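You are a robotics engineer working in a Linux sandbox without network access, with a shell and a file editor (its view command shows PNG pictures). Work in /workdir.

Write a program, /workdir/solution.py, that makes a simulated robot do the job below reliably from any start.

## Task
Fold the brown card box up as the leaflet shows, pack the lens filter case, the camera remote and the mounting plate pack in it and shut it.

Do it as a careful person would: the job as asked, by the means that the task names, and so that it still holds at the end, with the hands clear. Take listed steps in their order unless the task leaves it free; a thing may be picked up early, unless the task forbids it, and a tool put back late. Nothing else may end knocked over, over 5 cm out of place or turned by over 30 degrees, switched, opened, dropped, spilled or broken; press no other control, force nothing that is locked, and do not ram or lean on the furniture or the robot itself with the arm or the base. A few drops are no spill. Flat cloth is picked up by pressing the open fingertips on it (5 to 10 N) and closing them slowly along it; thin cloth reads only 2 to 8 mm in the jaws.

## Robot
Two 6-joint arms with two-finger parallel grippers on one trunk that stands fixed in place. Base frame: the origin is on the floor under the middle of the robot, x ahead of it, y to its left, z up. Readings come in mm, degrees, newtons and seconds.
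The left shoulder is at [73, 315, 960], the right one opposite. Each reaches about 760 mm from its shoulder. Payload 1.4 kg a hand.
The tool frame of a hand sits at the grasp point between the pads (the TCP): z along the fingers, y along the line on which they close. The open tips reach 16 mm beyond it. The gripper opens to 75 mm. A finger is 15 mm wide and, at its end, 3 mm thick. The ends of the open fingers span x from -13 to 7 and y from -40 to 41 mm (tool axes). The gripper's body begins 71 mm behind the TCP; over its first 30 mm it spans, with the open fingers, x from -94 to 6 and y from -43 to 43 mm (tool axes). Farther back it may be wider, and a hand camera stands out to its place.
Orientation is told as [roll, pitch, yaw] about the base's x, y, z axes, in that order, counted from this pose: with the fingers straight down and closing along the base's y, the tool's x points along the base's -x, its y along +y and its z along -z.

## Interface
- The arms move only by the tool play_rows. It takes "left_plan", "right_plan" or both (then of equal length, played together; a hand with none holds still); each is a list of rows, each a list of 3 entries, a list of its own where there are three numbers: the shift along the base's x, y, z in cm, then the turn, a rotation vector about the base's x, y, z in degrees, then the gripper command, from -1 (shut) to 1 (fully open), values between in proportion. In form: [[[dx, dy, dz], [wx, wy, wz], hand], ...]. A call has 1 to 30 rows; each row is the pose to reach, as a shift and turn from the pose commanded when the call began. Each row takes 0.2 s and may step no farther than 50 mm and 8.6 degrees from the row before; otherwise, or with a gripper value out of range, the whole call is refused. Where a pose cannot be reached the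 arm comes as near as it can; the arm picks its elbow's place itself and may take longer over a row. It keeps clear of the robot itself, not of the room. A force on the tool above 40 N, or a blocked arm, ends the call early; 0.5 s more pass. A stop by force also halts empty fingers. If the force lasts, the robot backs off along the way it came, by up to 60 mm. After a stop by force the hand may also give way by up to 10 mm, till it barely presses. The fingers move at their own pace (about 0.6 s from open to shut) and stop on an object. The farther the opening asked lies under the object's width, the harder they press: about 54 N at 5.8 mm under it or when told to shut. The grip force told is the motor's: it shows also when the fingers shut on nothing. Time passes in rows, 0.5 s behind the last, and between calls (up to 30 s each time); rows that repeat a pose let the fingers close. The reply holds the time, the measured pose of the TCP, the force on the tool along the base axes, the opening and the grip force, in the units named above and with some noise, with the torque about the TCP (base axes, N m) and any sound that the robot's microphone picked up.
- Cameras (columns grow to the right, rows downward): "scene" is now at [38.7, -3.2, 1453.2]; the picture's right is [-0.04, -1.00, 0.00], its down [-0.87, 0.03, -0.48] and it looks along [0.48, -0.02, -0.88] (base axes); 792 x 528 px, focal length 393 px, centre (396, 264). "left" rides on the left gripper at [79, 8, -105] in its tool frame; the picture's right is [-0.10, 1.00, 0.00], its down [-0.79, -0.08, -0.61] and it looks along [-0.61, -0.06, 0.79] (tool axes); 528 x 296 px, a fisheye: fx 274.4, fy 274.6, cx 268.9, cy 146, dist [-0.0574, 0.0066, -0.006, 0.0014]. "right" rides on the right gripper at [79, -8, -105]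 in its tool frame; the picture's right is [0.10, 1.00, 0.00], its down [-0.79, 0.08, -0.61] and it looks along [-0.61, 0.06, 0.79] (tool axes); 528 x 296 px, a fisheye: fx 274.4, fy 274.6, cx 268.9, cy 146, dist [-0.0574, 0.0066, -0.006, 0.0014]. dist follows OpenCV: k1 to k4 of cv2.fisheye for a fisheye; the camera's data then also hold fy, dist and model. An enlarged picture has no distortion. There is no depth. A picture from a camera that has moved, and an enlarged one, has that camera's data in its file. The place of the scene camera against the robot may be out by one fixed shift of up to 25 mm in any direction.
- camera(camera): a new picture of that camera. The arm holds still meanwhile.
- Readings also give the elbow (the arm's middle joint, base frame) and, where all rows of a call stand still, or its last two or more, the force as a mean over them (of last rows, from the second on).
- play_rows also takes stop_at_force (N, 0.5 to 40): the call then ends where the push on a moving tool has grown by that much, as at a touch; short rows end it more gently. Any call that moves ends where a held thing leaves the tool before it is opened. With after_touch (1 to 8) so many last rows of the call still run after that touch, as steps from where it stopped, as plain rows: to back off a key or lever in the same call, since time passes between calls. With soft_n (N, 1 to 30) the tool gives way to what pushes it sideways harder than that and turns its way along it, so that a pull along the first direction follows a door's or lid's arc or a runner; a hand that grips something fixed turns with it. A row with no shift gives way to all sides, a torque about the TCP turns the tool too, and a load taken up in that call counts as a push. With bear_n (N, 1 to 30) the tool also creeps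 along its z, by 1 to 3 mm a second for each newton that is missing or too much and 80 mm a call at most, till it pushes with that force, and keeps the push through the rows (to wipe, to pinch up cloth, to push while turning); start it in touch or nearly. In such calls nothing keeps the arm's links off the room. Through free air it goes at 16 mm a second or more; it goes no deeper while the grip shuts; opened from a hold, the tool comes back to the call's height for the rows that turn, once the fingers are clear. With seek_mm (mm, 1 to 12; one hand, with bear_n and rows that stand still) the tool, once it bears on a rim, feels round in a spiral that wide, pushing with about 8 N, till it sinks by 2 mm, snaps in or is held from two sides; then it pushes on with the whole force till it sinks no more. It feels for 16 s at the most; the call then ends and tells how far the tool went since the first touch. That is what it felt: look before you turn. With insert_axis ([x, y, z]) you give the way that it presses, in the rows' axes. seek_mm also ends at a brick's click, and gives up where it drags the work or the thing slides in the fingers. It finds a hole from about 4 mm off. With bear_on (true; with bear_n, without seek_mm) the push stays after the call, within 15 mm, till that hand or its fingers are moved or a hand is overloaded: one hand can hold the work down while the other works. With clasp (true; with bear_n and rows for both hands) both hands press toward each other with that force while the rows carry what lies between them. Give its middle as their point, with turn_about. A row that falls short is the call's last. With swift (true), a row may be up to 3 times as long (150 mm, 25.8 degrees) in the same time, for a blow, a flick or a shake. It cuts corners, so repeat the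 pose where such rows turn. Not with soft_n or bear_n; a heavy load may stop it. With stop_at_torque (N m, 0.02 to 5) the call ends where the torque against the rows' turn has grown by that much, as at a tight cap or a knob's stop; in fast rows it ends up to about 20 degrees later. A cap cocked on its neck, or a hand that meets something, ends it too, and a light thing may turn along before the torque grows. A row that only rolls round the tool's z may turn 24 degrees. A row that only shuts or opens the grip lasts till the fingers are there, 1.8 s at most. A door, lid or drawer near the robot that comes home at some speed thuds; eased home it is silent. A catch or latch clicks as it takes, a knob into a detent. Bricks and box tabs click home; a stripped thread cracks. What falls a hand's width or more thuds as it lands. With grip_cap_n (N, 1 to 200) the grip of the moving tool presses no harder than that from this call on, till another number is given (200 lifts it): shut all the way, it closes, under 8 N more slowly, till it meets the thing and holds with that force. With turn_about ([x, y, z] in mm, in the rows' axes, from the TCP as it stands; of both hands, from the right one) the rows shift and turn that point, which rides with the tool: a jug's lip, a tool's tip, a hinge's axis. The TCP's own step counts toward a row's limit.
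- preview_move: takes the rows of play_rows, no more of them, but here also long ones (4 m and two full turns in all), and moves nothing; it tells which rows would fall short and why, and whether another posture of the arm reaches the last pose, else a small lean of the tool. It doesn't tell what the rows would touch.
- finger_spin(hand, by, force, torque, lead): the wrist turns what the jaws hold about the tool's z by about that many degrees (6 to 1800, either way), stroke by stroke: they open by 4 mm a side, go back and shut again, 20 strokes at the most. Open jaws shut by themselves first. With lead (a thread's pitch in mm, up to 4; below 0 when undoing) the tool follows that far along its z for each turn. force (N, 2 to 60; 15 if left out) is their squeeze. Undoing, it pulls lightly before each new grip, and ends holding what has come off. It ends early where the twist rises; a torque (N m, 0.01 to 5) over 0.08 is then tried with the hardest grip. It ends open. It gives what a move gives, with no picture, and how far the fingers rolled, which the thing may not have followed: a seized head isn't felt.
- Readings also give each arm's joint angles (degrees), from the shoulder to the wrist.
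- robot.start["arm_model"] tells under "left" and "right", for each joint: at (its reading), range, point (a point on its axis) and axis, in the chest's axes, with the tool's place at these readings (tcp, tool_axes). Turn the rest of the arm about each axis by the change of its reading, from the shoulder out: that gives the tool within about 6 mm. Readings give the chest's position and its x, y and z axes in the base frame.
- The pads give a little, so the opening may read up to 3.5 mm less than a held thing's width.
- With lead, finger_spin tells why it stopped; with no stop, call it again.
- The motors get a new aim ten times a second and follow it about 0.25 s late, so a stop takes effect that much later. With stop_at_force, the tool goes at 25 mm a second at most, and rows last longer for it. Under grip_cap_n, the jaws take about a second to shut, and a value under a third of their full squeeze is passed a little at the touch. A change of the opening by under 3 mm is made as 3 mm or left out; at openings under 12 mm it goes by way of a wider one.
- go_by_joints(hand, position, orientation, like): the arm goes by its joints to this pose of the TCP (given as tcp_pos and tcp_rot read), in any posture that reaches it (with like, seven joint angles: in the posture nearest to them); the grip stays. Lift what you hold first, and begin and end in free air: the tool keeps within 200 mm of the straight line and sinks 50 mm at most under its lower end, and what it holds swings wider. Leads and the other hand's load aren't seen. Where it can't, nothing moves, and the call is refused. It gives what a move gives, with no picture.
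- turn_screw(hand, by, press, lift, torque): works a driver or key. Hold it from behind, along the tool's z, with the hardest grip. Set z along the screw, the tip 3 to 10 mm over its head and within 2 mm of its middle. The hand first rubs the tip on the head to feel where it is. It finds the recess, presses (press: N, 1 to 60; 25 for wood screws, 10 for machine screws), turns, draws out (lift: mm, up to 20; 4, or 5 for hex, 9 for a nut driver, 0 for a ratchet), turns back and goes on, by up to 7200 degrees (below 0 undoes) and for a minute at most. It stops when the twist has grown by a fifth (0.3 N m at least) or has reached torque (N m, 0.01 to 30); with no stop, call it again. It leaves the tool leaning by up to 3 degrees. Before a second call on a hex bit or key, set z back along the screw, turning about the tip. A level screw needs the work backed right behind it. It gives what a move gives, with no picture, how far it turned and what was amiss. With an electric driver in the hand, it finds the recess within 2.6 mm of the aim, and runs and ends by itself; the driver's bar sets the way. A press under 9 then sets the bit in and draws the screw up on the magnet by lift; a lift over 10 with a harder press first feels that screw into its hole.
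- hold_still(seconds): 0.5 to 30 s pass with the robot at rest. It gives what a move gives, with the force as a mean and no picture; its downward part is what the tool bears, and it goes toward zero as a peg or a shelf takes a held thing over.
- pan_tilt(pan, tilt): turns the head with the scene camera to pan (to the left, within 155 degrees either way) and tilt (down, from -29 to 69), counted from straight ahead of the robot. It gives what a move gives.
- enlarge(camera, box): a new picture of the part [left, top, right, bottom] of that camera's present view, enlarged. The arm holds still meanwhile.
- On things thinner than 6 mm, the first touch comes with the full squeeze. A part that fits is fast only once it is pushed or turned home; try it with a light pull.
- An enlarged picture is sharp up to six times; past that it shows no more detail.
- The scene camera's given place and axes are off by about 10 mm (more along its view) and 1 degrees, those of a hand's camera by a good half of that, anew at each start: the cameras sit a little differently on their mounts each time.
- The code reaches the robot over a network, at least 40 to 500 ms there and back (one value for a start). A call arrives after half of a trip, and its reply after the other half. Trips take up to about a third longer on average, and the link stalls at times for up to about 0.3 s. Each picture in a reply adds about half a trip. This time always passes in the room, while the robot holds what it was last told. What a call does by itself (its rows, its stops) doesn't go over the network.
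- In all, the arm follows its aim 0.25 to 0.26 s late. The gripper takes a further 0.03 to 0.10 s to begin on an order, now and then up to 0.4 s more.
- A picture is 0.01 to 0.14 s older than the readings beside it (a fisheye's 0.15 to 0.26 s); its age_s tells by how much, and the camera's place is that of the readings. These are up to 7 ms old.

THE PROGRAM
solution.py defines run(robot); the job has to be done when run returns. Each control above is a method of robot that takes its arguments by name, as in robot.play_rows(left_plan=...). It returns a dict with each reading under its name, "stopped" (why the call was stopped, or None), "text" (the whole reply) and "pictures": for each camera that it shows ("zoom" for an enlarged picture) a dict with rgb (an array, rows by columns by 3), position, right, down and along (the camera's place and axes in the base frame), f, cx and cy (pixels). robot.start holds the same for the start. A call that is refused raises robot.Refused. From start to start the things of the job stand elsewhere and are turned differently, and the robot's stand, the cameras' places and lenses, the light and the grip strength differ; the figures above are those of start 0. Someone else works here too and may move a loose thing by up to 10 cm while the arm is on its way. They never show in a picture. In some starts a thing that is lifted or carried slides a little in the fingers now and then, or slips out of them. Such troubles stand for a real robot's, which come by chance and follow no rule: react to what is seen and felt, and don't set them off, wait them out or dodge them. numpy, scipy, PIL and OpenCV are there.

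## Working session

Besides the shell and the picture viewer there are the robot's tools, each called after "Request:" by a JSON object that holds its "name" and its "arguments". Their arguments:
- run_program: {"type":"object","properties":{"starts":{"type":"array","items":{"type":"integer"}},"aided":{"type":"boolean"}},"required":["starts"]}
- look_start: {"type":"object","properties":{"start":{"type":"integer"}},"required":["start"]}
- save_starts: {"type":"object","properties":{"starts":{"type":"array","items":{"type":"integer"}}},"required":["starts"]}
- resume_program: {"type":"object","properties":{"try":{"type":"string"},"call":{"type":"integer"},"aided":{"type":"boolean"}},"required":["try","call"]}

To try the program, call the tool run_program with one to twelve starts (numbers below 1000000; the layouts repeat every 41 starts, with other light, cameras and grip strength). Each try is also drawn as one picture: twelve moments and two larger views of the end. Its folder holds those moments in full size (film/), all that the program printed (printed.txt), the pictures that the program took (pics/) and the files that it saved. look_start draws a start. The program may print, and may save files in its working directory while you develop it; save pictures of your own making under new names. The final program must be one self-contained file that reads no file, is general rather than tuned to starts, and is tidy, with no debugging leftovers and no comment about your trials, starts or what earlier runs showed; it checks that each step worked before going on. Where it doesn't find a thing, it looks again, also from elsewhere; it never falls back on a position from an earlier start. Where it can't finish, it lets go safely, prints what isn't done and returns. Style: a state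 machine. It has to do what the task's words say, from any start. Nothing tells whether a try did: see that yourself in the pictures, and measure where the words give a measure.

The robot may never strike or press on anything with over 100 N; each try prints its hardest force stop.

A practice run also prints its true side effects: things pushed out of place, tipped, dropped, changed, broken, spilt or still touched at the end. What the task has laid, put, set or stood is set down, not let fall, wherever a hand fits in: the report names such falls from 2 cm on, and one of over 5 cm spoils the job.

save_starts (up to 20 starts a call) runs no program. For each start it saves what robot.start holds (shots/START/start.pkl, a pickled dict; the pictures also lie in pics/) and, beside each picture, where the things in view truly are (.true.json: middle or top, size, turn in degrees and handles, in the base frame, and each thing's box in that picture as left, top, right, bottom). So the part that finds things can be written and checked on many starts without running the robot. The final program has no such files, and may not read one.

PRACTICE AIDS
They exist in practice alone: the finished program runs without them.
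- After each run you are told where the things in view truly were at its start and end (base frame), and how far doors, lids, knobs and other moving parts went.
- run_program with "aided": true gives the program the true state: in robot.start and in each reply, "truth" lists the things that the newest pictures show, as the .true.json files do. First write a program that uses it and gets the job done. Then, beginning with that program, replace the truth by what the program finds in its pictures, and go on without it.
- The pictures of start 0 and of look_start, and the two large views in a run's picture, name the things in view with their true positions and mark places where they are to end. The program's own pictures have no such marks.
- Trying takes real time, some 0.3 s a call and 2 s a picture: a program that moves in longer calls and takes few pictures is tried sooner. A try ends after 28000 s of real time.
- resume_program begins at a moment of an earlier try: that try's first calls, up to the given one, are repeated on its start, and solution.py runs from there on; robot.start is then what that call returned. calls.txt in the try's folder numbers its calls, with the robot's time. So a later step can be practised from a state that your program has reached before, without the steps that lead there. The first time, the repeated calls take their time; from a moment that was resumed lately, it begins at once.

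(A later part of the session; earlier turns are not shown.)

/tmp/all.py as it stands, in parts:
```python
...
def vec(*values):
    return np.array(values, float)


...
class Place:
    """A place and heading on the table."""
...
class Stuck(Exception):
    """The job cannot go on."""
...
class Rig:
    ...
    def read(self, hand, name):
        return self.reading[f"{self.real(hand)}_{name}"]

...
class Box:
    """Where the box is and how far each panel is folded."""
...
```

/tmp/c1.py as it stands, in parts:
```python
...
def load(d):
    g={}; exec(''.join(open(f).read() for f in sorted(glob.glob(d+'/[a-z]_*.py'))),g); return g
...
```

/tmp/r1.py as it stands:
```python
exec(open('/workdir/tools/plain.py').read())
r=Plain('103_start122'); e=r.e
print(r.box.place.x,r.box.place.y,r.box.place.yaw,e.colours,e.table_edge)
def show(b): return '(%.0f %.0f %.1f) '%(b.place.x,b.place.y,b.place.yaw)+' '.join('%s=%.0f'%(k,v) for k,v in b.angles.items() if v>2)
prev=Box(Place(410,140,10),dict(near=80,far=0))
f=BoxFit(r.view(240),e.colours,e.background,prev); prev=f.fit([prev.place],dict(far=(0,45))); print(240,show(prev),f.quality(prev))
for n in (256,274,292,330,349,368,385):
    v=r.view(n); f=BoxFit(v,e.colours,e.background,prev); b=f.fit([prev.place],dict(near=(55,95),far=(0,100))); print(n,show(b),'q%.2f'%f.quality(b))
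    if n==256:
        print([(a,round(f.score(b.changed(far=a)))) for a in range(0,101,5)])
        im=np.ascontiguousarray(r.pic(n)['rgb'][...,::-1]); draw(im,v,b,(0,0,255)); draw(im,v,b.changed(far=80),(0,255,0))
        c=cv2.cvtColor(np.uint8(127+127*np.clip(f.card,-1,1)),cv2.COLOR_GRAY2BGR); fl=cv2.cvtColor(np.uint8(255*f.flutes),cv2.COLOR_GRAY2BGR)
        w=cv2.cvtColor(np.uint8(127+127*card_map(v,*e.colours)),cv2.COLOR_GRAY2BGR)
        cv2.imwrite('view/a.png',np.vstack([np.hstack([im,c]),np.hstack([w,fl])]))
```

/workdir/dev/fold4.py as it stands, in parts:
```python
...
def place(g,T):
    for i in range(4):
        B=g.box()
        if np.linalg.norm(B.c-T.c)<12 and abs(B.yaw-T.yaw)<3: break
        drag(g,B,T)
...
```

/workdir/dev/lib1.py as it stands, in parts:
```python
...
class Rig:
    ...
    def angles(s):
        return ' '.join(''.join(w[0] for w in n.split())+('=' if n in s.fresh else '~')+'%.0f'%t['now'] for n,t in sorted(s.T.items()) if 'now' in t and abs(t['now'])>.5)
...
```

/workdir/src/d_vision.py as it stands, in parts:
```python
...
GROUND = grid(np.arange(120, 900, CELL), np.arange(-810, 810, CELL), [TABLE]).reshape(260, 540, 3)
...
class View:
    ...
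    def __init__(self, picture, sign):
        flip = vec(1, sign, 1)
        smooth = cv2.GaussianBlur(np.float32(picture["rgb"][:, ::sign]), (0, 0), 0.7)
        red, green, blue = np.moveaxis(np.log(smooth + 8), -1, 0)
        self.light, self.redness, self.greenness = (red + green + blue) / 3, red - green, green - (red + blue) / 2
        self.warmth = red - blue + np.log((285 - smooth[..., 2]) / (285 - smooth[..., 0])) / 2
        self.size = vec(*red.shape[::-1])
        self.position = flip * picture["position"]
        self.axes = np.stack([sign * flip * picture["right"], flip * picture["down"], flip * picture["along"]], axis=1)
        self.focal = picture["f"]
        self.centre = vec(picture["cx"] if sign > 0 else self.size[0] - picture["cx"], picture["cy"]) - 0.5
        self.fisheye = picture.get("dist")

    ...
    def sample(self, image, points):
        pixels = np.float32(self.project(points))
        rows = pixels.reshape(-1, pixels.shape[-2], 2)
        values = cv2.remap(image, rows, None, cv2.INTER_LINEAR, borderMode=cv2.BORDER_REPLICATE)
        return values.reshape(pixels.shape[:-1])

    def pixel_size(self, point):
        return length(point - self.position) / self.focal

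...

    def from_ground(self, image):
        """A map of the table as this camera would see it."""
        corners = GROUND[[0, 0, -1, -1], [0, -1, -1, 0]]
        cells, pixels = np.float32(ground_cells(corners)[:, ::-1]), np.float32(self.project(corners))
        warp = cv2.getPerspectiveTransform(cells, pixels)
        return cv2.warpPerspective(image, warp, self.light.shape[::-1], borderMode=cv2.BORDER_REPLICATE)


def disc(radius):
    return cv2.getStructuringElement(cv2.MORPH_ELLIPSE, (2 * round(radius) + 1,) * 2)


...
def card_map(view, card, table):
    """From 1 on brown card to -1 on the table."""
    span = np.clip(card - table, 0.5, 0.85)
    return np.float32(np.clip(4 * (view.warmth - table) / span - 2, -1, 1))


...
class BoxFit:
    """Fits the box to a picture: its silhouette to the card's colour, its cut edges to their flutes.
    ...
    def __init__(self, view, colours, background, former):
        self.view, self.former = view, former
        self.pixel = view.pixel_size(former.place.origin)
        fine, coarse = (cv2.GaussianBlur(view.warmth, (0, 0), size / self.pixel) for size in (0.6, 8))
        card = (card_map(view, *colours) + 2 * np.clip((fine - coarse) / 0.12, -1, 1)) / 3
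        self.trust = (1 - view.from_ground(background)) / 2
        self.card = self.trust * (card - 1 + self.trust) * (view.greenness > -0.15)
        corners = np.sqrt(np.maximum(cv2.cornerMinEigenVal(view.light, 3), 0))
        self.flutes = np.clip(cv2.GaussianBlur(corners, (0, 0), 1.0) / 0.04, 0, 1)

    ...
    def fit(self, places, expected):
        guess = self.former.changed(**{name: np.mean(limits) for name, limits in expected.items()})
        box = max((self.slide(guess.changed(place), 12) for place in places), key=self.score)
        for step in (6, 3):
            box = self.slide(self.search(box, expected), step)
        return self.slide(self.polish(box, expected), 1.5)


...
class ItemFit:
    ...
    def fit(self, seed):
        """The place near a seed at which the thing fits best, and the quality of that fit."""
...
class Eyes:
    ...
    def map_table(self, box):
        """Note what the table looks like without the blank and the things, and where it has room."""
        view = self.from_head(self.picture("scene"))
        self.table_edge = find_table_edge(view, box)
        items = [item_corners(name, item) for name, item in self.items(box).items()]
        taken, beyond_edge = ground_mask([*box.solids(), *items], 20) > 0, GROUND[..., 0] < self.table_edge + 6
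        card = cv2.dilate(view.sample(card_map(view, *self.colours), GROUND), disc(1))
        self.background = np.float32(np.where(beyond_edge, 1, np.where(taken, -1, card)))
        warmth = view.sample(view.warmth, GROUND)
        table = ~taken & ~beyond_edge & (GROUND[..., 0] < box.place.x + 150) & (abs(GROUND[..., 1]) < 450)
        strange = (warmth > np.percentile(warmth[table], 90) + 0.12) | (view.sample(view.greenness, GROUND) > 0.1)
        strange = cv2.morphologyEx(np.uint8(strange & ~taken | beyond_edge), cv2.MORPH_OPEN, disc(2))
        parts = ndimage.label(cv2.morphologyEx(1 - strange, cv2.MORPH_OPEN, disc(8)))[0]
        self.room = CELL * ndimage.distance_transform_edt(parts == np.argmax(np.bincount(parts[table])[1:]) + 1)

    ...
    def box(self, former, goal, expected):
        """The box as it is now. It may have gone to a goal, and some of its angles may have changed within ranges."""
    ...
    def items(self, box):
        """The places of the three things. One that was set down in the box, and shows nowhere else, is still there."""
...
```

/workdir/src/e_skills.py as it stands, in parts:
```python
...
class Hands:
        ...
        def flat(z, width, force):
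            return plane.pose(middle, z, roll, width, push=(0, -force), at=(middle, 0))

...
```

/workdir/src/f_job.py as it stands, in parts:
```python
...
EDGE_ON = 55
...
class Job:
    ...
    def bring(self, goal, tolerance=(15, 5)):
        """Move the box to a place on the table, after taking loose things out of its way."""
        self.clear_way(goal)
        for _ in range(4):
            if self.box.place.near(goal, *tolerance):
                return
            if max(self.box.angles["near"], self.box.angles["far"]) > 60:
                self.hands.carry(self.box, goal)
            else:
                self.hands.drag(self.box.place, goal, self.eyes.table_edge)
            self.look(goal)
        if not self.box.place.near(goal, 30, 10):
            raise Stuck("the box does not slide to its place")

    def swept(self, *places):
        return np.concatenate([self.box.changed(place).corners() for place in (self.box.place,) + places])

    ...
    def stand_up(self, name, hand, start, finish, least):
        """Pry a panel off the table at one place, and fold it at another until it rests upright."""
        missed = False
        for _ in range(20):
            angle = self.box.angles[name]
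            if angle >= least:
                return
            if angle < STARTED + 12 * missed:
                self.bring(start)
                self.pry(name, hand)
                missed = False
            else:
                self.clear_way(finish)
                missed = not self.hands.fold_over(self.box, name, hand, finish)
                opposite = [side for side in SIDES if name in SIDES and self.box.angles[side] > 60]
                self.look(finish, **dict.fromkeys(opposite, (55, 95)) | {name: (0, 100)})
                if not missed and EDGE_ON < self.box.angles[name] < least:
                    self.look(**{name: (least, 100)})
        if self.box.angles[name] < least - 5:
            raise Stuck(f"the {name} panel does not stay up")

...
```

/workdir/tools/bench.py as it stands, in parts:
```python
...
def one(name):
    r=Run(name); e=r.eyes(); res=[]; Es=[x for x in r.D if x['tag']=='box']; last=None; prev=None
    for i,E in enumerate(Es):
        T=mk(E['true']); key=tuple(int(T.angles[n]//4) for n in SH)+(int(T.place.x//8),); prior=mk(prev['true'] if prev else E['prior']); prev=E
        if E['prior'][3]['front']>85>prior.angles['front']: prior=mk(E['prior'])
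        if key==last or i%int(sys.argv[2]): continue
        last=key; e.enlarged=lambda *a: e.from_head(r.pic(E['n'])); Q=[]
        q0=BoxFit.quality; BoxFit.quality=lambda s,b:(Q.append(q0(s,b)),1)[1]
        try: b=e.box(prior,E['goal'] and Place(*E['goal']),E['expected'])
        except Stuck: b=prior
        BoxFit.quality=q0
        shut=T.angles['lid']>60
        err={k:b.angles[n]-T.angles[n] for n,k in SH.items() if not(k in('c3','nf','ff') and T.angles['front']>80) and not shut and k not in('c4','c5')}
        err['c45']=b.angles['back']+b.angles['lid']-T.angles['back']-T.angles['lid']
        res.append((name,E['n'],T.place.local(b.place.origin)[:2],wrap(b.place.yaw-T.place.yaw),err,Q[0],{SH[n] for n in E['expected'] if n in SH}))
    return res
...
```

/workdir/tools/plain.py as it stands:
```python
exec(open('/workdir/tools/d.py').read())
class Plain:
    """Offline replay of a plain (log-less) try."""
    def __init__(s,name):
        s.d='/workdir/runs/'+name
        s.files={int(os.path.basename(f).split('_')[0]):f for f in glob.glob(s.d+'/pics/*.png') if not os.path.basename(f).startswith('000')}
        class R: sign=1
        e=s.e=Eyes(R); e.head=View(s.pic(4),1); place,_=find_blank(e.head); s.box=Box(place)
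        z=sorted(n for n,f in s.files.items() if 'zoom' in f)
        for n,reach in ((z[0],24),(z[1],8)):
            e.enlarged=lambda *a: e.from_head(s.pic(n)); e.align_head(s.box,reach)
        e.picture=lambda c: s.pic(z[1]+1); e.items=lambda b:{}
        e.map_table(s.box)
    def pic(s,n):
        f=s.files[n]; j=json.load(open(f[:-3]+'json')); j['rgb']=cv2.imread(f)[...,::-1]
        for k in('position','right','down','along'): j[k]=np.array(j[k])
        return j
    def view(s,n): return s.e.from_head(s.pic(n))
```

View /workdir/view/a.png

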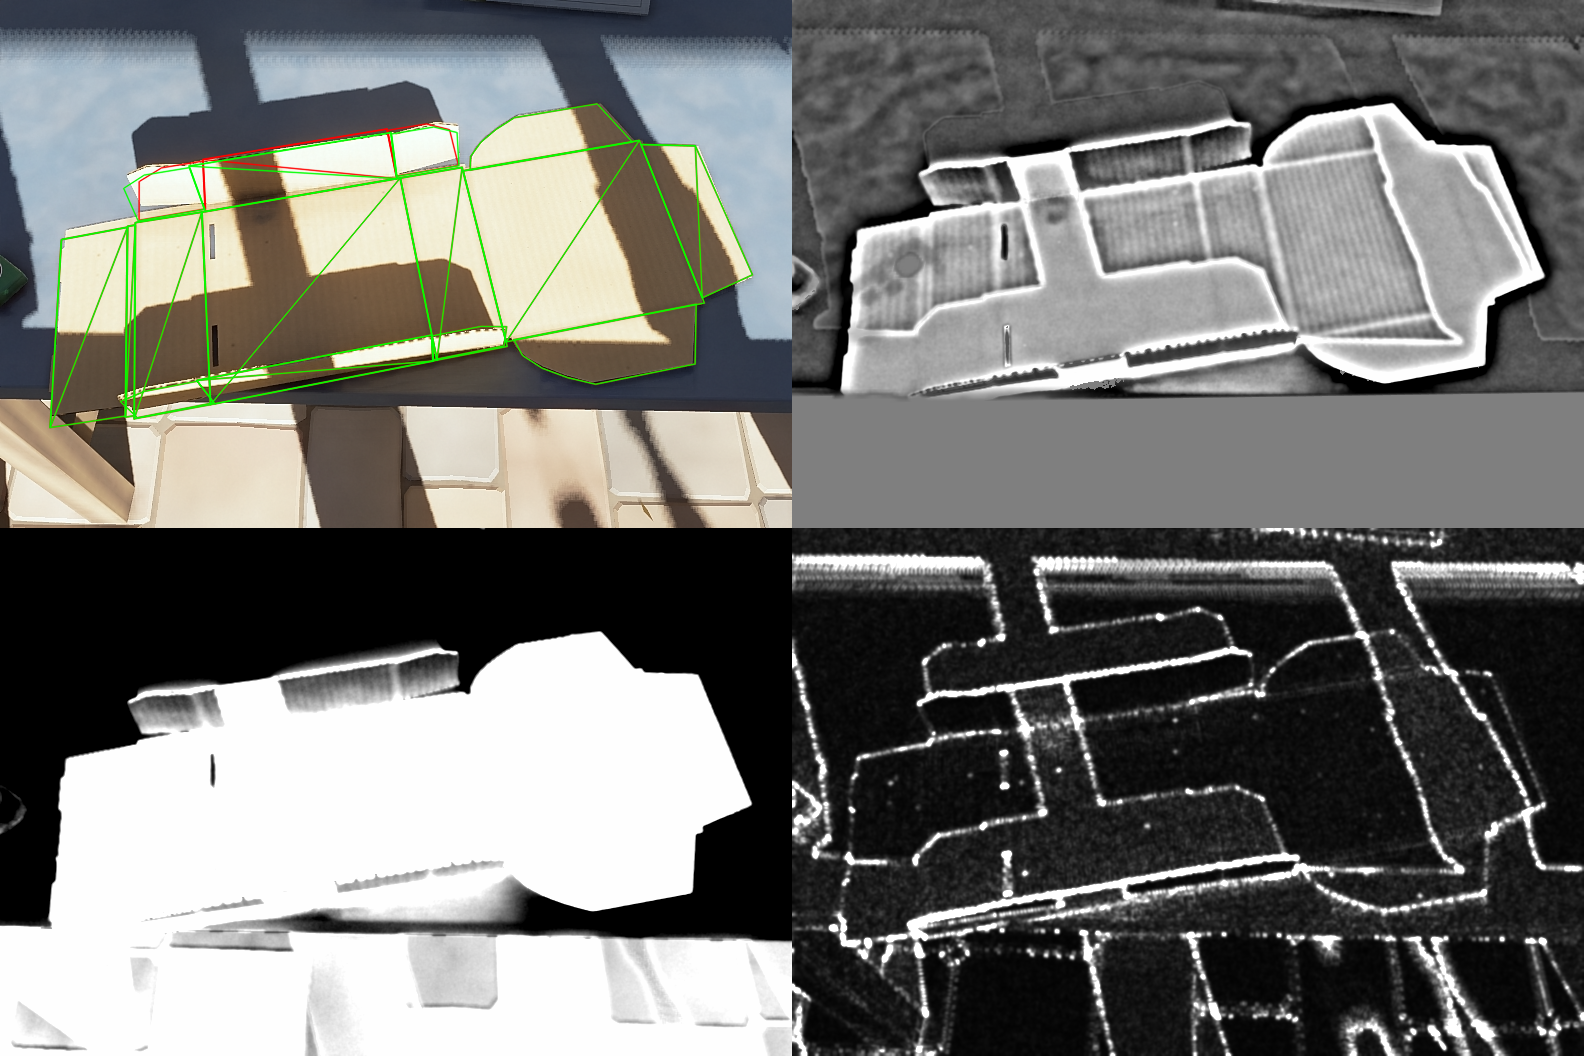

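```bash
cd /workdir && grep -n "def fold_over" -A62 src/e_skills.py; grep -n "def pry" -A50 src/e_skills.py; nproc
```

```text
208:    def fold_over(self, box, name, hand, goal):
209-        """Pinch a panel, slide the box to the goal by it, and fold it so far that it rests upright."""
210-        depth = DEPTH[name]
211-        r = depth - 20
212-        for peak in range(56 if name in SIDES else 48, 39, -4):
213-            stages = [(box.place, ((-25, 0, 0), (0, r, 0), (0, 90, 0))),
214-                      (goal, ((0, r, 0), (0, 90, 0), (r * sind(peak), r * cosd(peak), peak)))]
215-            way, cost = self.choose(hand, name, stages, leans=LEANS[:5])
216-            if cost < IN_REACH:
217-                break
218-        plane = self.plane(hand, box.place, name, *way)
219-        if not self.pinch(plane, depth, box.angles[name]):
220-            return False
221-        foot, radius = self.crease_under(plane)
222-        floor = plane.bias[2]
223-
224-        def roll(place, angle, press, moment, out=0, width=0):
225-            plane = self.plane(hand, place, name, *way)
226-            plane.bias = UP * floor
227-            u, z = vec(foot, 1.5) + (radius - floor + out) * ray(90 + angle)
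228-            return plane.pose(u, z, angle, width, push=(0, -press), at=(foot + 1000 * moment / max(press, 1), 0))
229-
230-        if not box.place.near(goal, 1, 1):
231-            path = [roll(box.place.towards(goal, share), 0, 0, 0) for share in np.linspace(0, 1, 5)]
232-            plane.go(*path, step=20, swing=5, rest=1)
233-        plane.go(*[roll(goal, angle, 4, 0.2) for angle in np.linspace(0, peak, 7)[1:]], rest=1)
234-        self.rig.wait(5.5)
235-        held = 1 < plane.width() < 8 and plane.roll() > peak - 15
236-        rest = (76 + peak) * 0.63 - 90
237-        plane.go(*[roll(goal, angle, 1, 0) for angle in np.linspace(peak, rest, 5)[1:]],
238-                 jaws(30), roll(goal, rest, 0, 0, 45, 30))
239-        return held
240-
241-    def flatten(self, box, name, hand, peak):
242-        """Press a standing panel far over, between a fingertip on the card and one behind it."""
243-        depth, press, shove = DEPTH[name], 17, 5
244-        u = min(69 - depth * cosd(box.angles[name]), depth + 8)
245-        keys = ((u - 37, 0, 0), (u - 37, 80, 0), (u - 32, 22, 32), (u - 10, 10, 32))
246-        way, _ = self.choose(hand, name, [(box.place, keys)], load=(u - 5, press))
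247-        plane = self.plane(hand, box.place, name, *way)
248-        tips, axes = plane.keys(keys)
249-        press *= min(1, 18.5 / sag(hand, tips[-1], axes[-1], 4 * plane.inward - press * UP, plane.point(u - 5, 0)))
250-        z = 3
251-
252-        def pose(roll, width, force, back=0, push=0):
253-            return plane.pose(u, z, roll, width, width / 2, (push, -force), (u - back, 0))
254-
255-        plane.arrive(plane.pose(u, 85, 0, 75, 37.5), plane.pose(u, 75, 0, 75, 37.5))
256-        plane.go(plane.pose(u, 15, 0, 75, 37.5), pose(4, 75, 2), pose(4, 75, 7), step=20)
257-        u, z = plane.where(37.5)
258-        plane.bias = vec(0, 0, 0)
259-        touch = vec(0, 1.5) + min(35, depth - 15) * ray(peak) + 1.5 * ray(peak - 90)
260-        width, roll = np.hypot(u - touch[0], touch[1] - 4), atand(touch[1] - 4, u - touch[0])
261-        if roll > 32:
262-            slope = np.tan(np.radians(180 - peak))
263-            width, roll = (u * slope - 1) / (sind(32) + cosd(32) * slope), 32
264-        plane.go(pose(4, 75, press), pose(32, 70, press, 0, shove / 2),
265-                 *[pose(32, w, press, 8, shove) for w in np.linspace(70, width + 6, 6)[1:]], swing=5, rest=1)
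266-        plane.go(pose(roll, width, press, 10, shove / 2), rest=2)
267-        self.rig.wait(5)
268-        u = plane.where(plane.width() / 2)[0]
269-        plane.go(pose(roll, width + 6, 0.7 * press, 5), pose(25, 50, 8), pose(15, 72, 6), pose(8, 75, 3),
270-                 plane.pose(u - 3, z + 15, 3, 75, 37.5), plane.pose(u - 10, 85, 0, 75, 37.5), step=20)
137:    def pry(self, box, name, hand, table_edge, offset):
138-        """Start a panel that lies flat: one fingertip pins its crease, the other levers its edge."""
139-        depth, press = DEPTH[name], 20
140-        keys = ((-30, 0, -4), (-26, 10, 18), (-23, 18, 38))
141-        way, _ = self.choose(hand, name, [(box.place, keys)], load=(15, press), edge=table_edge + 20)
142-        plane = self.plane(hand, box.place, name, *way)
143-        width, middle, roll = min(75, depth + 22), 2 - depth / 2 + offset + 3 * min(0, plane.inward[0]), -3.0
144-
145-        def flat(z, width, force):
146-            return plane.pose(middle, z, roll, width, push=(0, -force), at=(middle, 0))
147-
148-        plane.arrive(flat(70, width, 0), flat(15, width, 0), times=2)
149-        plane.go(flat(1.5, width, 2), flat(1.5, width, 0.6 * press), step=12)
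150-        z = np.clip(plane.where()[1], -10, 10)
151-        gain, former = 0.07, 0
152-        for _ in range(5):
153-            plane.go(flat(z, width, 0.8 * press))
154-            centre = plane.pressure_centre()
155-            if -26 < centre < 4:
156-                break
157-            gain *= 0.6 if centre * former < 0 else 1
158-            former, roll = centre, roll + gain * (-11 - centre)
159-        plane.go(flat(z, depth + 5, 0.8 * press), grip_cap_n=30)
160-        plane.level = roll
161-
162-        def lever(roll, shift, push):
163-            return plane.pose(u, z, roll, depth - 15, width / 2, (push, -press), (u + shift, 0))
164-
165-        for roll, squeeze in ((4, 8), (12, 10), (21, 12), (30, 13), (38, 14)):
166-            width = plane.width()
167-            u, z = plane.where(width / 2)
168-            lead = [lever(0, -width / 2, 0), lever(0, -width / 3, 1), lever(1, -width / 6, 2)] if roll == 4 else []
169-            free = plane.go(*lead, lever(roll, min(roll, 23) * 13 / press, 3), swing=3, grip_cap_n=squeeze)
170-            if not free or (self.rig.squeeze(hand) < 2 and plane.width() < depth - 8):
171-                break
172-        width = plane.width()
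173-        plane.go(plane.pose(u, z, 0.8 * roll, 75, width / 2, (0, -5), (u, 0)),
174-                 plane.pose(u, z + 8, 0.3 * roll, 75, width / 2), plane.pose(u, 70, 0, 75, 37.5), step=20, swing=6)
175-
176-    def pinch(self, plane, depth, angle):
177-        """Shut the jaws on a panel that has left the table; this stands it upright between them."""
178-        width = min(75, depth * cosd(angle) + 22)
179-        z = 0 if angle < 35 else depth * sind(angle) - 22
180-        bite = depth * sind(angle) - z
181-        middle = width / 2 - depth * cosd(angle) - 13
182-        plane.arrive(plane.pose(middle, 90, 0, width), plane.pose(middle, max(z + 15, 15), 0, width))
183-        if z:
184-            plane.go(plane.pose(middle, z + 1.5, 0, width))
185-        else:
186-            plane.go(*[plane.pose(middle, 1.5, 0, width, push=(0, -force), at=(middle, 0)) for force in (2, 5)],
187-                     step=12)
2
```

```bash
cd /workdir && cp -r src /tmp/src_v1 && (timeout 570 python3 tools/bench.py - 1 '101_*' > /tmp/b0.txt 2>&1; cat /tmp/b0.txt)
```

```text
331 fits 64s pose mean [-0.1  0.5  0.1] sd [0.65, 0.82, 0.43] max [4.9 4.  1.1] qmin 0.62
n -0.8/3.5/18 f -0.3/2.6/6 nf -1.8/1.3/4 ff 1.9/1.0/3 fb -0.1/0.4/1 nb -0.0/0.6/1 c1 -0.1/1.7/4 c3 -0.1/2.2/6 nw -1.4/3.0/14 fw 0.4/2.0/8 fl 0.3/1.0/2 c45 0.2/1.0/9
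BAD 42@283:ff+9 42@345:n-14 42@364:n-14 42@453:nw-14 43@280:ff+8 43@665:c45+9 47@198:ff+7 47@209:ff+7 47@225:ff+7 47@290:ff+7 47@305:ff+8 48@236:ff+8 48@247:ff+8 48@261:ff+8 48@280:ff+8 48@294:ff+9 48@308:ff+9 50@356:ff+7 53@222:ff+8 56@295:n-15,ff+7 56@310:ff+8 57@176:ff+8 57@187:ff+8 57@203:ff+8 57@214:n+7,ff+8 57@232:ff+8 57@248:ff+9 57@262:ff+10 57@451:nw-13 58@254:ff+7 58@707:c45+7 59@206:n-18 59@243:ff+7 59@502:fw+8 60@347:ff+9 60@358:ff+9 60@374:ff+9 60@388:ff+10 61@288:ff+9
```

```bash
cd /workdir && python3 - <<'E'
import re
p='src/d_vision.py'; s=open(p).read()
s=s.replace('''        self.size = vec(*red.shape[::-1])
''','''        self.glare = np.clip((smooth[..., 0] - 238) / 12, 0, 1)
        self.size = vec(*red.shape[::-1])
''')
s=s.replace('''    def from_ground(self, image):''','''    def tint_glare(self, warmth):
        """Give this warmth to what the sun has burnt out to white."""
        self.warmth = self.warmth + self.glare * np.maximum(0, warmth - self.warmth)

    def from_ground(self, image):''')
s=s.replace('''        self.pixel = view.pixel_size(former.place.origin)
''','''        self.pixel = view.pixel_size(former.place.origin)
        view.tint_glare(colours[0])
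''')
s=s.replace('''        card = cv2.dilate(view.sample(card_map(view, *self.colours), GROUND), disc(1))
''','''        view.tint_glare(self.colours[0])
        card = cv2.dilate(view.sample(card_map(view, *self.colours), GROUND), disc(1))
''')
open(p,'w').write(s)
E
python3 /tmp/r1.py; timeout 500 python3 tools/bench.py - 1 '101_*' | sed 's/ [0-9]*@[0-9]*:ff+[0-9]*//g'
```

```text
531.0 27.0 12.0 (np.float32(0.47381544), np.float32(-0.2854602)) 312.0
240 (425 121 10.5) near=81 far=20 0.6288774011560593
256 (420 122 10.4) near=86 far=77 q0.63
[(0, 48974), (5, 48372), (10, 48000), (15, 47684), (20, 47375), (25, 47140), (30, 46987), (35, 46939), (40, 46943), (45, 46993), (50, 47130), (55, 47376), (60, 47727), (65, 48182), (70, 48655), (75, 49336), (80, 49606), (85, 47795), (90, 46522), (95, 45935), (100, 45430)]
274 (422 123 10.2) near=86 far=77 q0.62
292 (424 124 10.2) near=86 far front ear=4 far back ear=2 q0.58
330 (429 125 9.5) near=86 near wing=3 q0.60
349 (431 127 9.3) near=86 far front ear=14 far back ear=5 q0.55
368 (436 125 8.5) front=2 near=84 near wing=2 far=77 q0.65
385 (436 123 9.5) front=2 near=86 far=76 q0.61
331 fits 66s pose mean [-0.1  0.5  0.1] sd [0.66, 0.82, 0.43] max [4.7 4.1 1.1] qmin 0.64
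n -0.8/3.5/18 f -0.3/2.6/6 nf -1.7/1.3/4 ff 1.8/1.0/3 fb -0.2/0.4/1 nb -0.1/0.7/2 c1 -0.7/1.2/2 c3 0.2/2.2/6 nw -1.0/2.4/13 fw 0.4/1.9/7 fl 0.2/1.0/2 c45 0.1/0.9/7
BAD 42@345:n-14 42@364:n-14 56@295:n-14,ff+7 57@214:n+7,ff+8 57@451:nw-13 58@707:c45+7 59@206:n-18 59@502:fw+7
```

View /workdir/view/a.png

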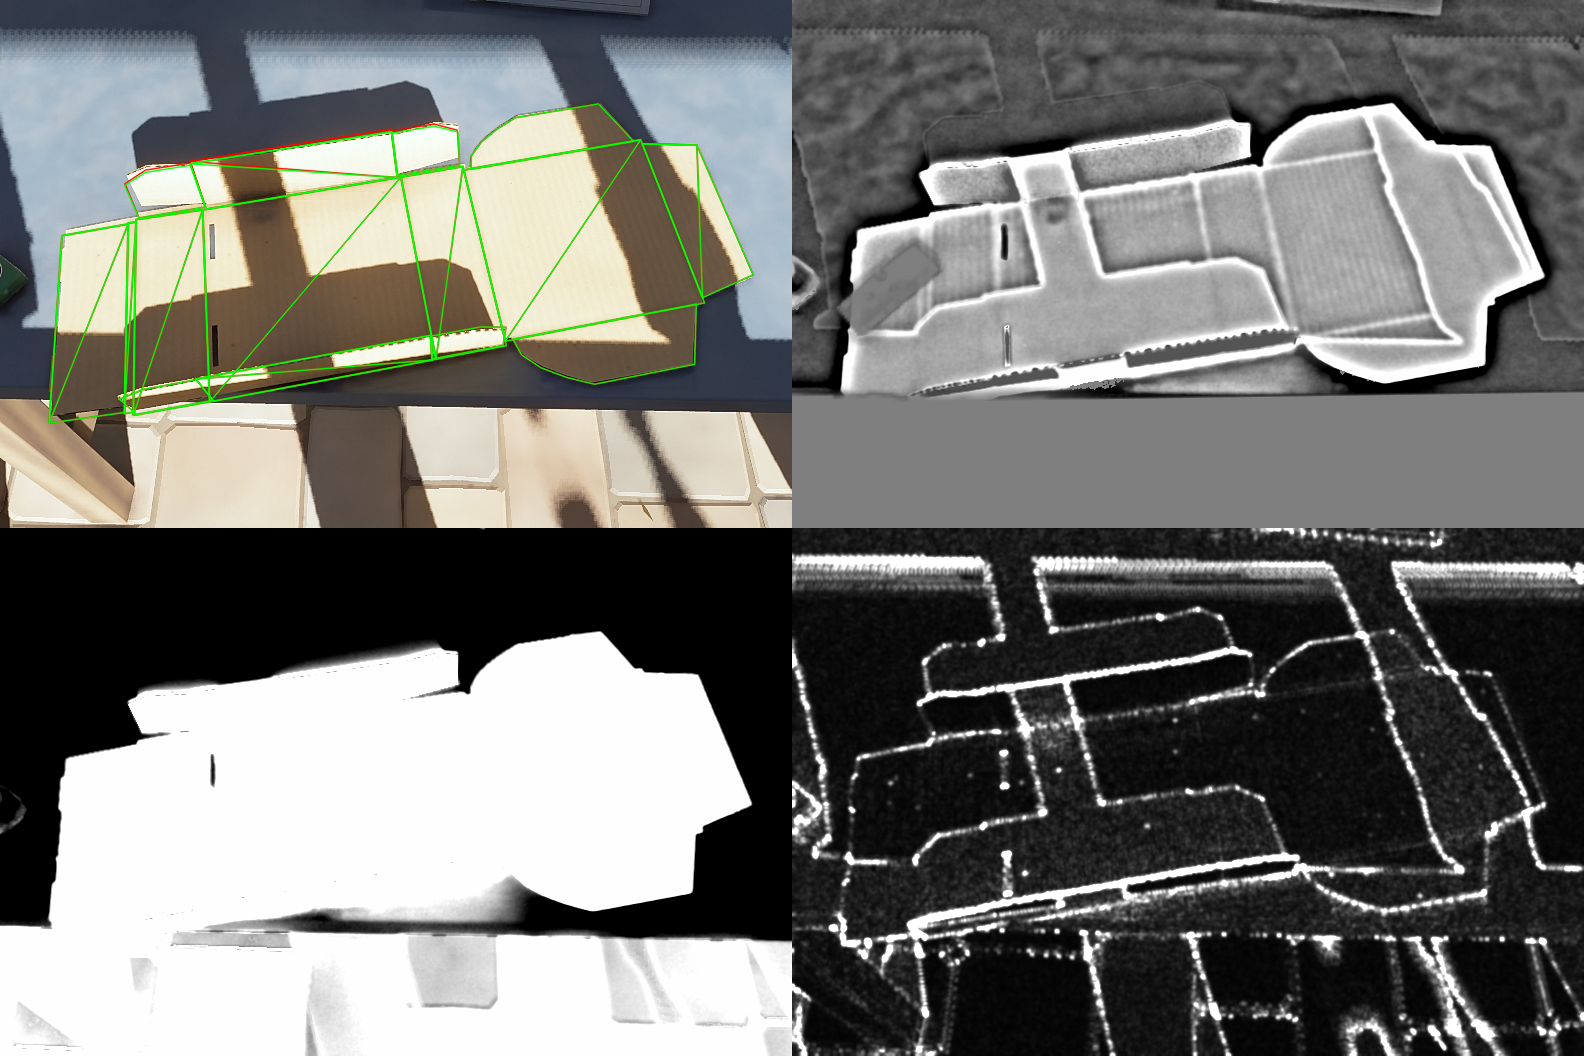

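```bash
cd /workdir && for v in 0 A B C D E; do cat > /tmp/p$v.py <<E
V='$v'
def _init(self, view, colours, background, former):
    self.view, self.former = view, former
    self.pixel = view.pixel_size(former.place.origin)
    if V in 'AB': view.tint_glare(colours[0])
    if V in 'DE': view.tint_glare(colours[0]+0.3)
    fine, coarse = (cv2.GaussianBlur(view.warmth, (0, 0), size / self.pixel) for size in (0.6, 8))
    card = (card_map(view, *colours) + 2 * np.clip((fine - coarse) / 0.12, -1, 1)) / 3
    if V in 'BCE': card=np.maximum(card,(4*view.glare-3)/3)
    self.trust = (1 - view.from_ground(background)) / 2
    self.card = self.trust * (card - 1 + self.trust) * (view.greenness > -0.15)
    corners = np.sqrt(np.maximum(cv2.cornerMinEigenVal(view.light, 3), 0))
    self.flutes = np.clip(cv2.GaussianBlur(corners, (0, 0), 1.0) / 0.04, 0, 1)
BoxFit.__init__=_init
E
done
cat > /tmp/r2.py <<'E'
exec(open('/workdir/tools/plain.py').read()); exec(open(sys.argv[1]).read())
r=Plain('103_start122'); e=r.e
for rng in ((0,100),(40,100)):
  out=[]
  for n,p in ((256,(420,122,10.4)),(274,(422,123,10.2)),(292,(424,124,10.2)),(330,(429,125,9.5)),(349,(431,127,9.3)),(368,(436,125,8.5)),(385,(436,123,9.5))):
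    prev=Box(Place(*p),dict(near=80,far=20)); f=BoxFit(r.view(n),e.colours,e.background,prev); b=f.fit([prev.place],dict(near=(55,95),far=rng)); out.append('%.0f/%.0f'%(b.angles['near'],b.angles['far']))
  print(rng,*out)
E
(for v in 0 A B C D E; do echo == $v; python3 /tmp/r2.py /tmp/p$v.py; python3 tools/bench.py /tmp/p$v.py 1 '099_*' '100_*' '101_*' | sed 's/ [0-9]*@[0-9]*:ff+[0-9]*//g'; done) > /tmp/cmp.txt 2>&1 &
sleep 575; cat /tmp/cmp.txt
```

```text
== 0
(0, 100) 86/0 86/0 86/0 86/0 86/0 82/78 83/80
(40, 100) 86/77 86/76 86/77 86/76 83/78 82/78 82/80
964 fits 188s pose mean [-0.1  0.4  0. ] sd [0.93, 0.79, 0.41] max [11.7  4.3  2.4] qmin 0.52
n 0.0/3.4/18 f -0.4/2.8/13 nf -1.6/1.2/4 ff 2.1/0.8/4 fb -0.0/0.4/1 nb -0.1/0.6/2 c1 -0.6/2.1/5 c3 0.1/2.8/9 nw -1.1/3.0/16 fw 0.6/1.8/8 fl 0.6/1.3/6 c45 0.2/1.1/12
BAD 23@223:n-17 23@279:f+7 23@480:nw-14 23@743:c45+9 27@352:c3+8 30@366:c3+9 33@297:n+10,f-10 33@502:nw-16 34@241:n+12,f-13 34@342:c3-9 35@608:c45+9 9@274:f+7 33@239:n+11,f-11 33@429:nw-16 33@653:c45+12 41@653:c45+8 51@738:c45+9 52@327:c3+7 52@648:c45+12 54@288:n-16 55@349:c3+7 55@513:fw+7 42@345:n-14 42@364:n-14 42@453:nw-14 43@665:c45+9 56@295:n-15,ff+7 57@214:n+7,ff+8 57@451:nw-13 58@707:c45+7 59@206:n-18 59@502:fw+8
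== A
(0, 100) 86/78 86/76 86/0 86/0 86/75 82/78 83/80
(40, 100) 86/77 86/76 86/78 86/76 83/78 83/78 82/80
964 fits 192s pose mean [-0.1  0.4  0. ] sd [0.93, 0.79, 0.41] max [11.7  4.1  2.4] qmin 0.52
n 0.0/3.4/18 f -0.4/2.8/13 nf -1.6/1.2/4 ff 2.1/0.8/4 fb -0.2/0.4/1 nb -0.1/0.6/2 c1 -0.4/1.8/5 c3 -0.1/2.7/9 nw -0.9/2.5/16 fw 0.6/1.7/7 fl 0.6/1.3/6 c45 0.2/1.0/9
BAD 23@223:n-17 23@279:f+7 23@743:c45+9 29@367:c3+7 30@366:c3+9 33@297:n+10,f-10 33@502:nw-15 34@241:n+12,f-13 34@342:c3-9 35@608:c45+9 9@274:f+7 9@349:c3+7 9@602:fb-10 33@239:n+11,f-11 33@429:nw-16 33@653:c45+9 41@653:c45+8 44@307:f+7 51@738:c45+9 54@288:n-16 55@349:c3+7 55@513:fw+7 42@345:n-14 42@364:n-14 56@295:n-14,ff+7 57@214:n+7,ff+8 57@451:nw-13 58@707:c45+7 59@206:n-18 59@502:fw+7
== B
(0, 100) 86/78 86/76 86/0 86/0 86/75 82/78 83/80
(40, 100) 86/77 86/76 86/78 86/76 83/78 83/78 82/80
```

```bash
sleep 570; sed -n '13,$p' /tmp/cmp.txt
```

```text
== B
(0, 100) 86/78 86/76 86/0 86/0 86/75 82/78 83/80
(40, 100) 86/77 86/76 86/78 86/76 83/78 83/78 82/80
964 fits 185s pose mean [-0.1  0.4  0. ] sd [0.93, 0.79, 0.41] max [11.7  4.1  2.4] qmin 0.52
n 0.0/3.4/18 f -0.4/2.8/13 nf -1.6/1.2/4 ff 2.1/0.9/4 fb -0.2/0.4/1 nb -0.1/0.6/2 c1 -0.4/1.8/5 c3 -0.1/2.7/9 nw -0.9/2.5/16 fw 0.6/1.7/7 fl 0.6/1.3/6 c45 0.2/1.0/9
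BAD 23@223:n-17 23@279:f+7 23@743:c45+9 29@367:c3+7 30@366:c3+9 33@297:n+10,f-10 33@502:nw-15 34@241:n+12,f-13 34@342:c3-9 35@608:c45+9 9@274:f+7 9@349:c3+7 9@602:fb-10 33@239:n+12,f-11 33@429:nw-16 33@653:c45+9 41@653:c45+8 44@307:f+7 51@738:c45+9 54@288:n-16 55@349:c3+7 55@513:fw+7 42@345:n-14 42@364:n-14 56@295:n-14,ff+7 57@214:n+7,ff+8 57@451:nw-13 58@707:c45+7 59@206:n-18 59@502:fw+7
== C
(0, 100) 86/0 86/0 86/0 86/0 85/0 82/78 83/80
(40, 100) 86/76 86/76 86/77 86/76 83/78 83/78 82/80
964 fits 186s pose mean [-0.1  0.4  0. ] sd [0.94, 0.79, 0.41] max [11.7  4.3  2.4] qmin 0.52
n 0.0/3.4/18 f -0.4/2.8/13 nf -1.7/1.2/4 ff 2.1/0.9/4 fb -0.1/0.4/2 nb -0.1/0.6/2 c1 -0.6/2.1/5 c3 0.1/2.8/9 nw -1.1/3.0/16 fw 0.6/1.8/8 fl 0.6/1.3/6 c45 0.2/1.1/12
BAD 23@223:n-17 23@279:f+7 23@480:nw-14 23@743:c45+9 27@352:c3+8 30@366:c3+9 33@297:n+11,f-12 33@502:nw-15 34@241:n+12,f-13 34@342:c3-9 35@608:c45+9 9@274:f+7 33@239:n+11,f-11 33@429:nw-16 33@653:c45+12 41@653:c45+8 51@738:c45+9 52@327:c3+7 54@288:n-16 55@349:c3+7 55@513:fw+7 42@345:n-14 42@364:n-14 42@453:nw-14 43@665:c45+9 56@295:n-15,ff+7 57@214:n+7,ff+8 57@451:nw-13 58@707:c45+7 59@206:n-18 59@502:fw+8
== D
(0, 100) 86/78 86/77 85/78 86/0 86/75 82/78 83/80
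(40, 100) 86/77 86/76 86/78 86/76 85/76 82/79 82/80
964 fits 190s pose mean [-0.1  0.4  0. ] sd [0.94, 0.8, 0.41] max [11.2  3.9  2.1] qmin 0.53
n 0.1/3.4/18 f -0.4/2.6/12 nf -1.5/1.4/4 ff 2.1/0.8/4 fb -0.2/0.5/2 nb -0.1/0.7/2 c1 -0.7/2.0/5 c3 -0.1/3.0/9 nw -1.0/2.7/16 fw 0.5/1.6/7 fl 0.5/1.2/5 c45 0.2/1.1/10
BAD 23@223:n-17 23@743:c45+9 27@352:c3+8 30@366:c3+9 33@297:n+10,f-10 33@502:nw-15 34@241:n+12,f-12 34@342:c3-9 35@608:c45+9 7@765:c45+10 9@602:fb-10 21@289:c3-7 33@239:n+11,f-11 33@429:nw-16 33@653:c45+8 41@653:c45+8 51@738:c45+9 52@327:c3+7 54@288:n-16 55@349:c3+7 42@453:nw-14 43@665:c45+9 56@295:n-14,ff+7 57@214:n+7,ff+8 57@451:nw-13 58@707:c45+7 59@206:n-18 59@502:fw+7
== E
(0, 100) 86/78 86/77 85/78 86/0 86/75 82/78 83/80
(40, 100) 86/77 86/76 86/78 86/76 85/76 82/79 82/80
```

```bash
cd /workdir && pkill -f bench.py; cat > /tmp/h.py <<'E'
import pickle,glob,re,collections,numpy as np
R=collections.defaultdict(list)
for d in sorted(glob.glob('runs/*')):
    if d[5:8]<'077': continue
    try: D=pickle.load(open(d+'/data.pkl','rb')); L=open(d+'/log.txt').read().split('\n')
    except Exception: continue
    F=[(int(l.split()[0]),'False' not in l) for l in L if ' fold_over ' in l]
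    for E in D:
        if E['tag']=='box' and E.get('true'):
            for n,rg in E['expected'].items():
                if rg==(0,100):
                    f=[x for x in F if x[0]<=E['n']]
                    if f: R[n,f[-1][1]].append((round(E['true'][3][n]),d[5:],round(E['prior'][3][n]),round(E['now'][3][n])))
for k,v in sorted(R.items()):
    a=np.array([x[0] for x in v]); print(k,len(v),np.percentile(a,[0,5,50,100]),sorted(v)[:4] if k[1] else sorted(v))
E
python3 /tmp/h.py; grep fold_over runs/101_start42/log.txt | head -3
```

```text
204 fold_over near left (410,140,10) -> True [55 -1 -20 c17]
272 fold_over far left (410,140,10) -> True [-55 -1 0 c12]
442 fold_over near wing right (450,50,-13) -> True [-25 1 -20 c14]Traceback (most recent call last):
  File "/tmp/h.py", line 7, in <module>
    F=[(int(l.split()[0]),'False' not in l) for l in L if ' fold_over ' in l]
        ~~~^^^^^^^^^^^^^^
ValueError: invalid literal for int() with base 10: '!'
```

```bash
cd /workdir && sed -i "s/for l in L if ' fold_over ' in l\]/for l in L if re.match(r'\\\\d+ fold_over ',l)]/" /tmp/h.py && python3 /tmp/h.py
```

```text
('far', True) 85 [69.  79.2 85.  87. ] [(69, '083_start39', 18, 68), (72, '083_start39', 68, 72), (78, '080_start32', 16, 76), (79, '077_start8', 16, 78)]
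('far wing', False) 5 [ 5.  5.  9. 12.] [(5, '083_start13', 13, 10), (5, '083_start13', 14, 11), (9, '077_start6', 14, 12), (11, '083_start38', 16, 13), (12, '100_start55', 20, 16)]
('far wing', True) 68 [79. 80. 81. 82.] [(79, '101_start61', 14, 80), (80, '083_start3', 18, 78), (80, '099_start29', 14, 81), (80, '100_start51', 21, 78)]
('flap', False) 1 [11. 11. 11. 11.] [(11, '100_start44', 15, 12)]
('flap', True) 68 [77. 79. 80. 81.] [(77, '094_start15', 22, 76), (78, '100_start54', 15, 78), (79, '080_start28', 15, 78), (79, '083_start4', 14, 81)]
('inner', True) 7 [ 71.   71.3 107.  108. ] [(71, '080_start10', 78, 88), (72, '083_start22', 48, 80), (73, '083_start39', 44, 89), (107, '080_start10', 46, 78)]
('near', False) 9 [ 8.  11.2 21.  37. ] [(8, '080_start10', 13, 11), (16, '101_start57', 14, 23), (21, '083_start26', 20, 21), (21, '094_start39', 16, 20), (21, '099_start24', 16, 25), (21, '101_start47', 18, 20), (22, '094_start6', 19, 22), (22, '101_start56', 19, 20), (37, '094_start39', 26, 37)]
('near', True) 94 [78. 79. 81. 83.] [(78, '080_start13', 15, 60), (78, '083_start26', 28, 78), (78, '083_start4', 15, 78), (79, '077_start0', 20, 79)]
('near wing', False) 1 [25. 25. 25. 25.] [(25, '100_start49', 24, 26)]
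('near wing', True) 68 [78.   78.35 79.   80.  ] [(78, '077_start8', 14, 78), (78, '094_start2', 16, 78), (78, '099_start33', 14, 64), (78, '099_start9', 18, 76)]
```

```bash
cd /workdir && python3 - <<'E'
p='src/f_job.py'; s=open(p).read()
s=s.replace('''        """Pry a panel off the table at one place, and fold it at another until it rests upright."""
''','''        """Pry a panel off the table at one place, and fold it at another until it rests upright.

        Flat and upright, a panel can have the same outline. One that the fingers held all the way is not flat.
        """
''')
s=s.replace('''| {name: (0, 100)})''','''| {name: (0 if missed else EDGE_ON, 100)})''')
s=s.replace('''            raise Stuck("the box does not slide to its place")


''','''            raise Stuck("the box does not slide to its place")

''')
open(p,'w').write(s)
p='tools/bench.py'; s=open(p).read()
s=s.replace("        try: b=e.box(","        E['expected']={k:(55,100) if v==(0,100) and k!='inner' and T.angles[k]>60 else v for k,v in E['expected'].items()}\n        try: b=e.box(")
open(p,'w').write(s)
E
for v in 0 A; do echo == $v; python3 tools/bench.py /tmp/p$v.py 1 '099_*' '100_*' '101_*' | sed 's/ [0-9]*@[0-9]*:ff+[0-9]*//g'; done
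```

```text
== 0
964 fits 181s pose mean [-0.1  0.4  0. ] sd [0.78, 0.8, 0.39] max [4.9 4.3 1.1] qmin 0.62
n -0.1/3.1/19 f -0.3/2.3/7 nf -1.6/1.2/4 ff 2.1/0.8/4 fb -0.0/0.4/1 nb -0.1/0.6/2 c1 -0.6/2.1/5 c3 0.1/2.8/9 nw -1.0/2.8/17 fw 0.6/1.8/8 fl 0.5/1.3/6 c45 0.2/1.1/12
BAD 23@223:n-17 23@279:f+7 23@293:n-15 23@480:nw-14 23@743:c45+9 27@352:c3+8 30@366:c3+9 33@502:nw-15 34@342:c3-9 35@608:c45+9 9@274:f+7 33@429:nw-17 33@653:c45+12 41@653:c45+8 51@738:c45+9 52@327:c3+7 52@648:c45+12 55@349:c3+7 55@513:fw+7 42@345:n-14 42@364:n-14 43@665:c45+9 56@295:n-14,ff+7 57@214:n+7,ff+8 57@451:nw-13 58@707:c45+7 59@206:n-19 59@502:fw+8
== A
964 fits 164s pose mean [-0.1  0.4  0. ] sd [0.78, 0.8, 0.4] max [4.7 4.1 1.7] qmin 0.57
n -0.1/3.1/19 f -0.3/2.3/7 nf -1.6/1.2/4 ff 2.1/0.8/4 fb -0.2/0.4/1 nb -0.1/0.6/2 c1 -0.4/1.8/5 c3 -0.1/2.7/9 nw -1.0/2.7/16 fw 0.5/1.7/7 fl 0.4/1.3/6 c45 0.2/1.0/9
BAD 23@223:n-17 23@279:f+7 23@293:n-14 23@480:nw-14 23@743:c45+9 29@367:c3+7 30@366:c3+9 33@502:nw-14 34@342:c3-9 35@608:c45+9 9@274:f+7 9@349:c3+7 9@602:fb-10 33@429:nw-16 33@653:c45+9 41@653:c45+8 44@307:f+7 51@738:c45+9 55@349:c3+7 55@513:fw+7 42@345:n-14 42@364:n-14 56@295:n-14,ff+7 57@214:n+7,ff+8 57@451:nw-13 58@707:c45+7 59@206:n-19 59@502:fw+7
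```

```bash
cd /workdir && cp /tmp/src_v1/d_vision.py src/d_vision.py && diff -r /tmp/src_v1 src; grep -h '^! ' runs/099_*/log.txt runs/10[01]_*/log.txt | grep -v 'click, click' | sed -E 's/^! [0-9]+ //; s/[0-9.]+/N/g' | cut -c1-130 | sort | uniq -c | sort -rn | head -30; grep -H 'passed its limit' runs/099_*/log.txt runs/10[01]_*/log.txt | cut -c1-200
```

```text
diff -r /tmp/src_v1/f_job.py src/f_job.py
201c201,204
<         """Pry a panel off the table at one place, and fold it at another until it rests upright."""
---
>         """Pry a panel off the table at one place, and fold it at another until it rests upright.
> 
>         Flat and upright, a panel can have the same outline. One that the fingers held all the way is not flat.
>         """
215c218
<                 self.look(finish, **dict.fromkeys(opposite, (55, 95)) | {name: (0, 100)})
---
>                 self.look(finish, **dict.fromkeys(opposite, (55, 95)) | {name: (0 if missed else EDGE_ON, 100)})
runs/099_start24/log.txt:  ! 259 move stopped in row 3 (left hand): the force on the tool passed its limit at 40 N (the readings are from after the stop)
runs/099_start24/log.txt:  ! 364 move stopped in row 3 (left hand): the force on the tool passed its limit at 40 N (the readings are from after the stop)
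runs/099_start27/log.txt:  ! 414 move stopped in row 4 (right hand): the force on the tool passed its limit at 40 N (the readings are from after the stop)
runs/099_start29/log.txt:  ! 605 move stopped in row 6 (right hand): the force on the tool passed its limit at 40 N (the readings are from after the stop)
runs/100_start36/log.txt:  ! 549 move stopped in row 1 (right hand): the force on the tool passed its limit at 40 N (the readings are from after the stop)
runs/100_start46/log.txt:  ! 661 move stopped in row 5 (right hand): the force on the tool passed its limit at 40 N (the readings are from after the stop)
runs/100_start49/log.txt:  ! 476 move stopped in row 3 (left hand): the force on the tool passed its limit at 40 N (the readings are from after the stop)
runs/100_start52/log.txt:  ! 366 move stopped in row 4 (right hand): the force on the tool passed its limit at 40 N (the readings are from after the stop)
runs/100_start54/log.txt:  ! 640 move stopped in row 5 (left hand): the force on the tool passed its limit at 40 N (the readings are from after the stop)
runs/101_start42/log.txt:  ! 167 move stopped in row 4 (left hand): the force on the tool passed its limit at 40 N (the readings are from after the stop)
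runs/101_start47/log.txt:  ! 253 move stopped in row 3 (left hand): the force on the tool passed its limit at 40 N (the readings are from after the stop)
runs/101_start48/log.txt:  ! 451 move stopped in row 4 (right hand): the force on the tool passed its limit at 40 N (the readings are from after the stop)
runs/101_start53/log.txt:  ! 309 move stopped in row 7 (left hand): the force on the tool passed its limit at 40 N (the readings are from after the stop)
runs/101_start56/log.txt:  ! 667 move stopped in row 9 (left hand): the force on the tool passed its limit at 40 N (the readings are from after the stop)
runs/101_start57/log.txt:  ! 192 move stopped in row 3 (left hand): the force on the tool passed its limit at 40 N (the readings are from after the stop)
runs/101_start57/log.txt:  ! 211 move stopped in row 3 (left hand): the force on the tool passed its limit at 40 N (the readings are from after the stop)
runs/101_start58/log.txt:  ! 404 move stopped in row 1 (right hand): the force on the tool passed its limit at 40 N (the readings are from after the stop)
runs/101_start58/log.txt:  ! 405 move stopped in row 4 (right hand): the force on the tool passed its limit at 40 N (the readings are from after the stop)
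runs/101_start60/log.txt:  ! 809 move stopped in row 5 (right hand): the force on the tool passed its limit at 40 N (the readings are from after the stop)
```

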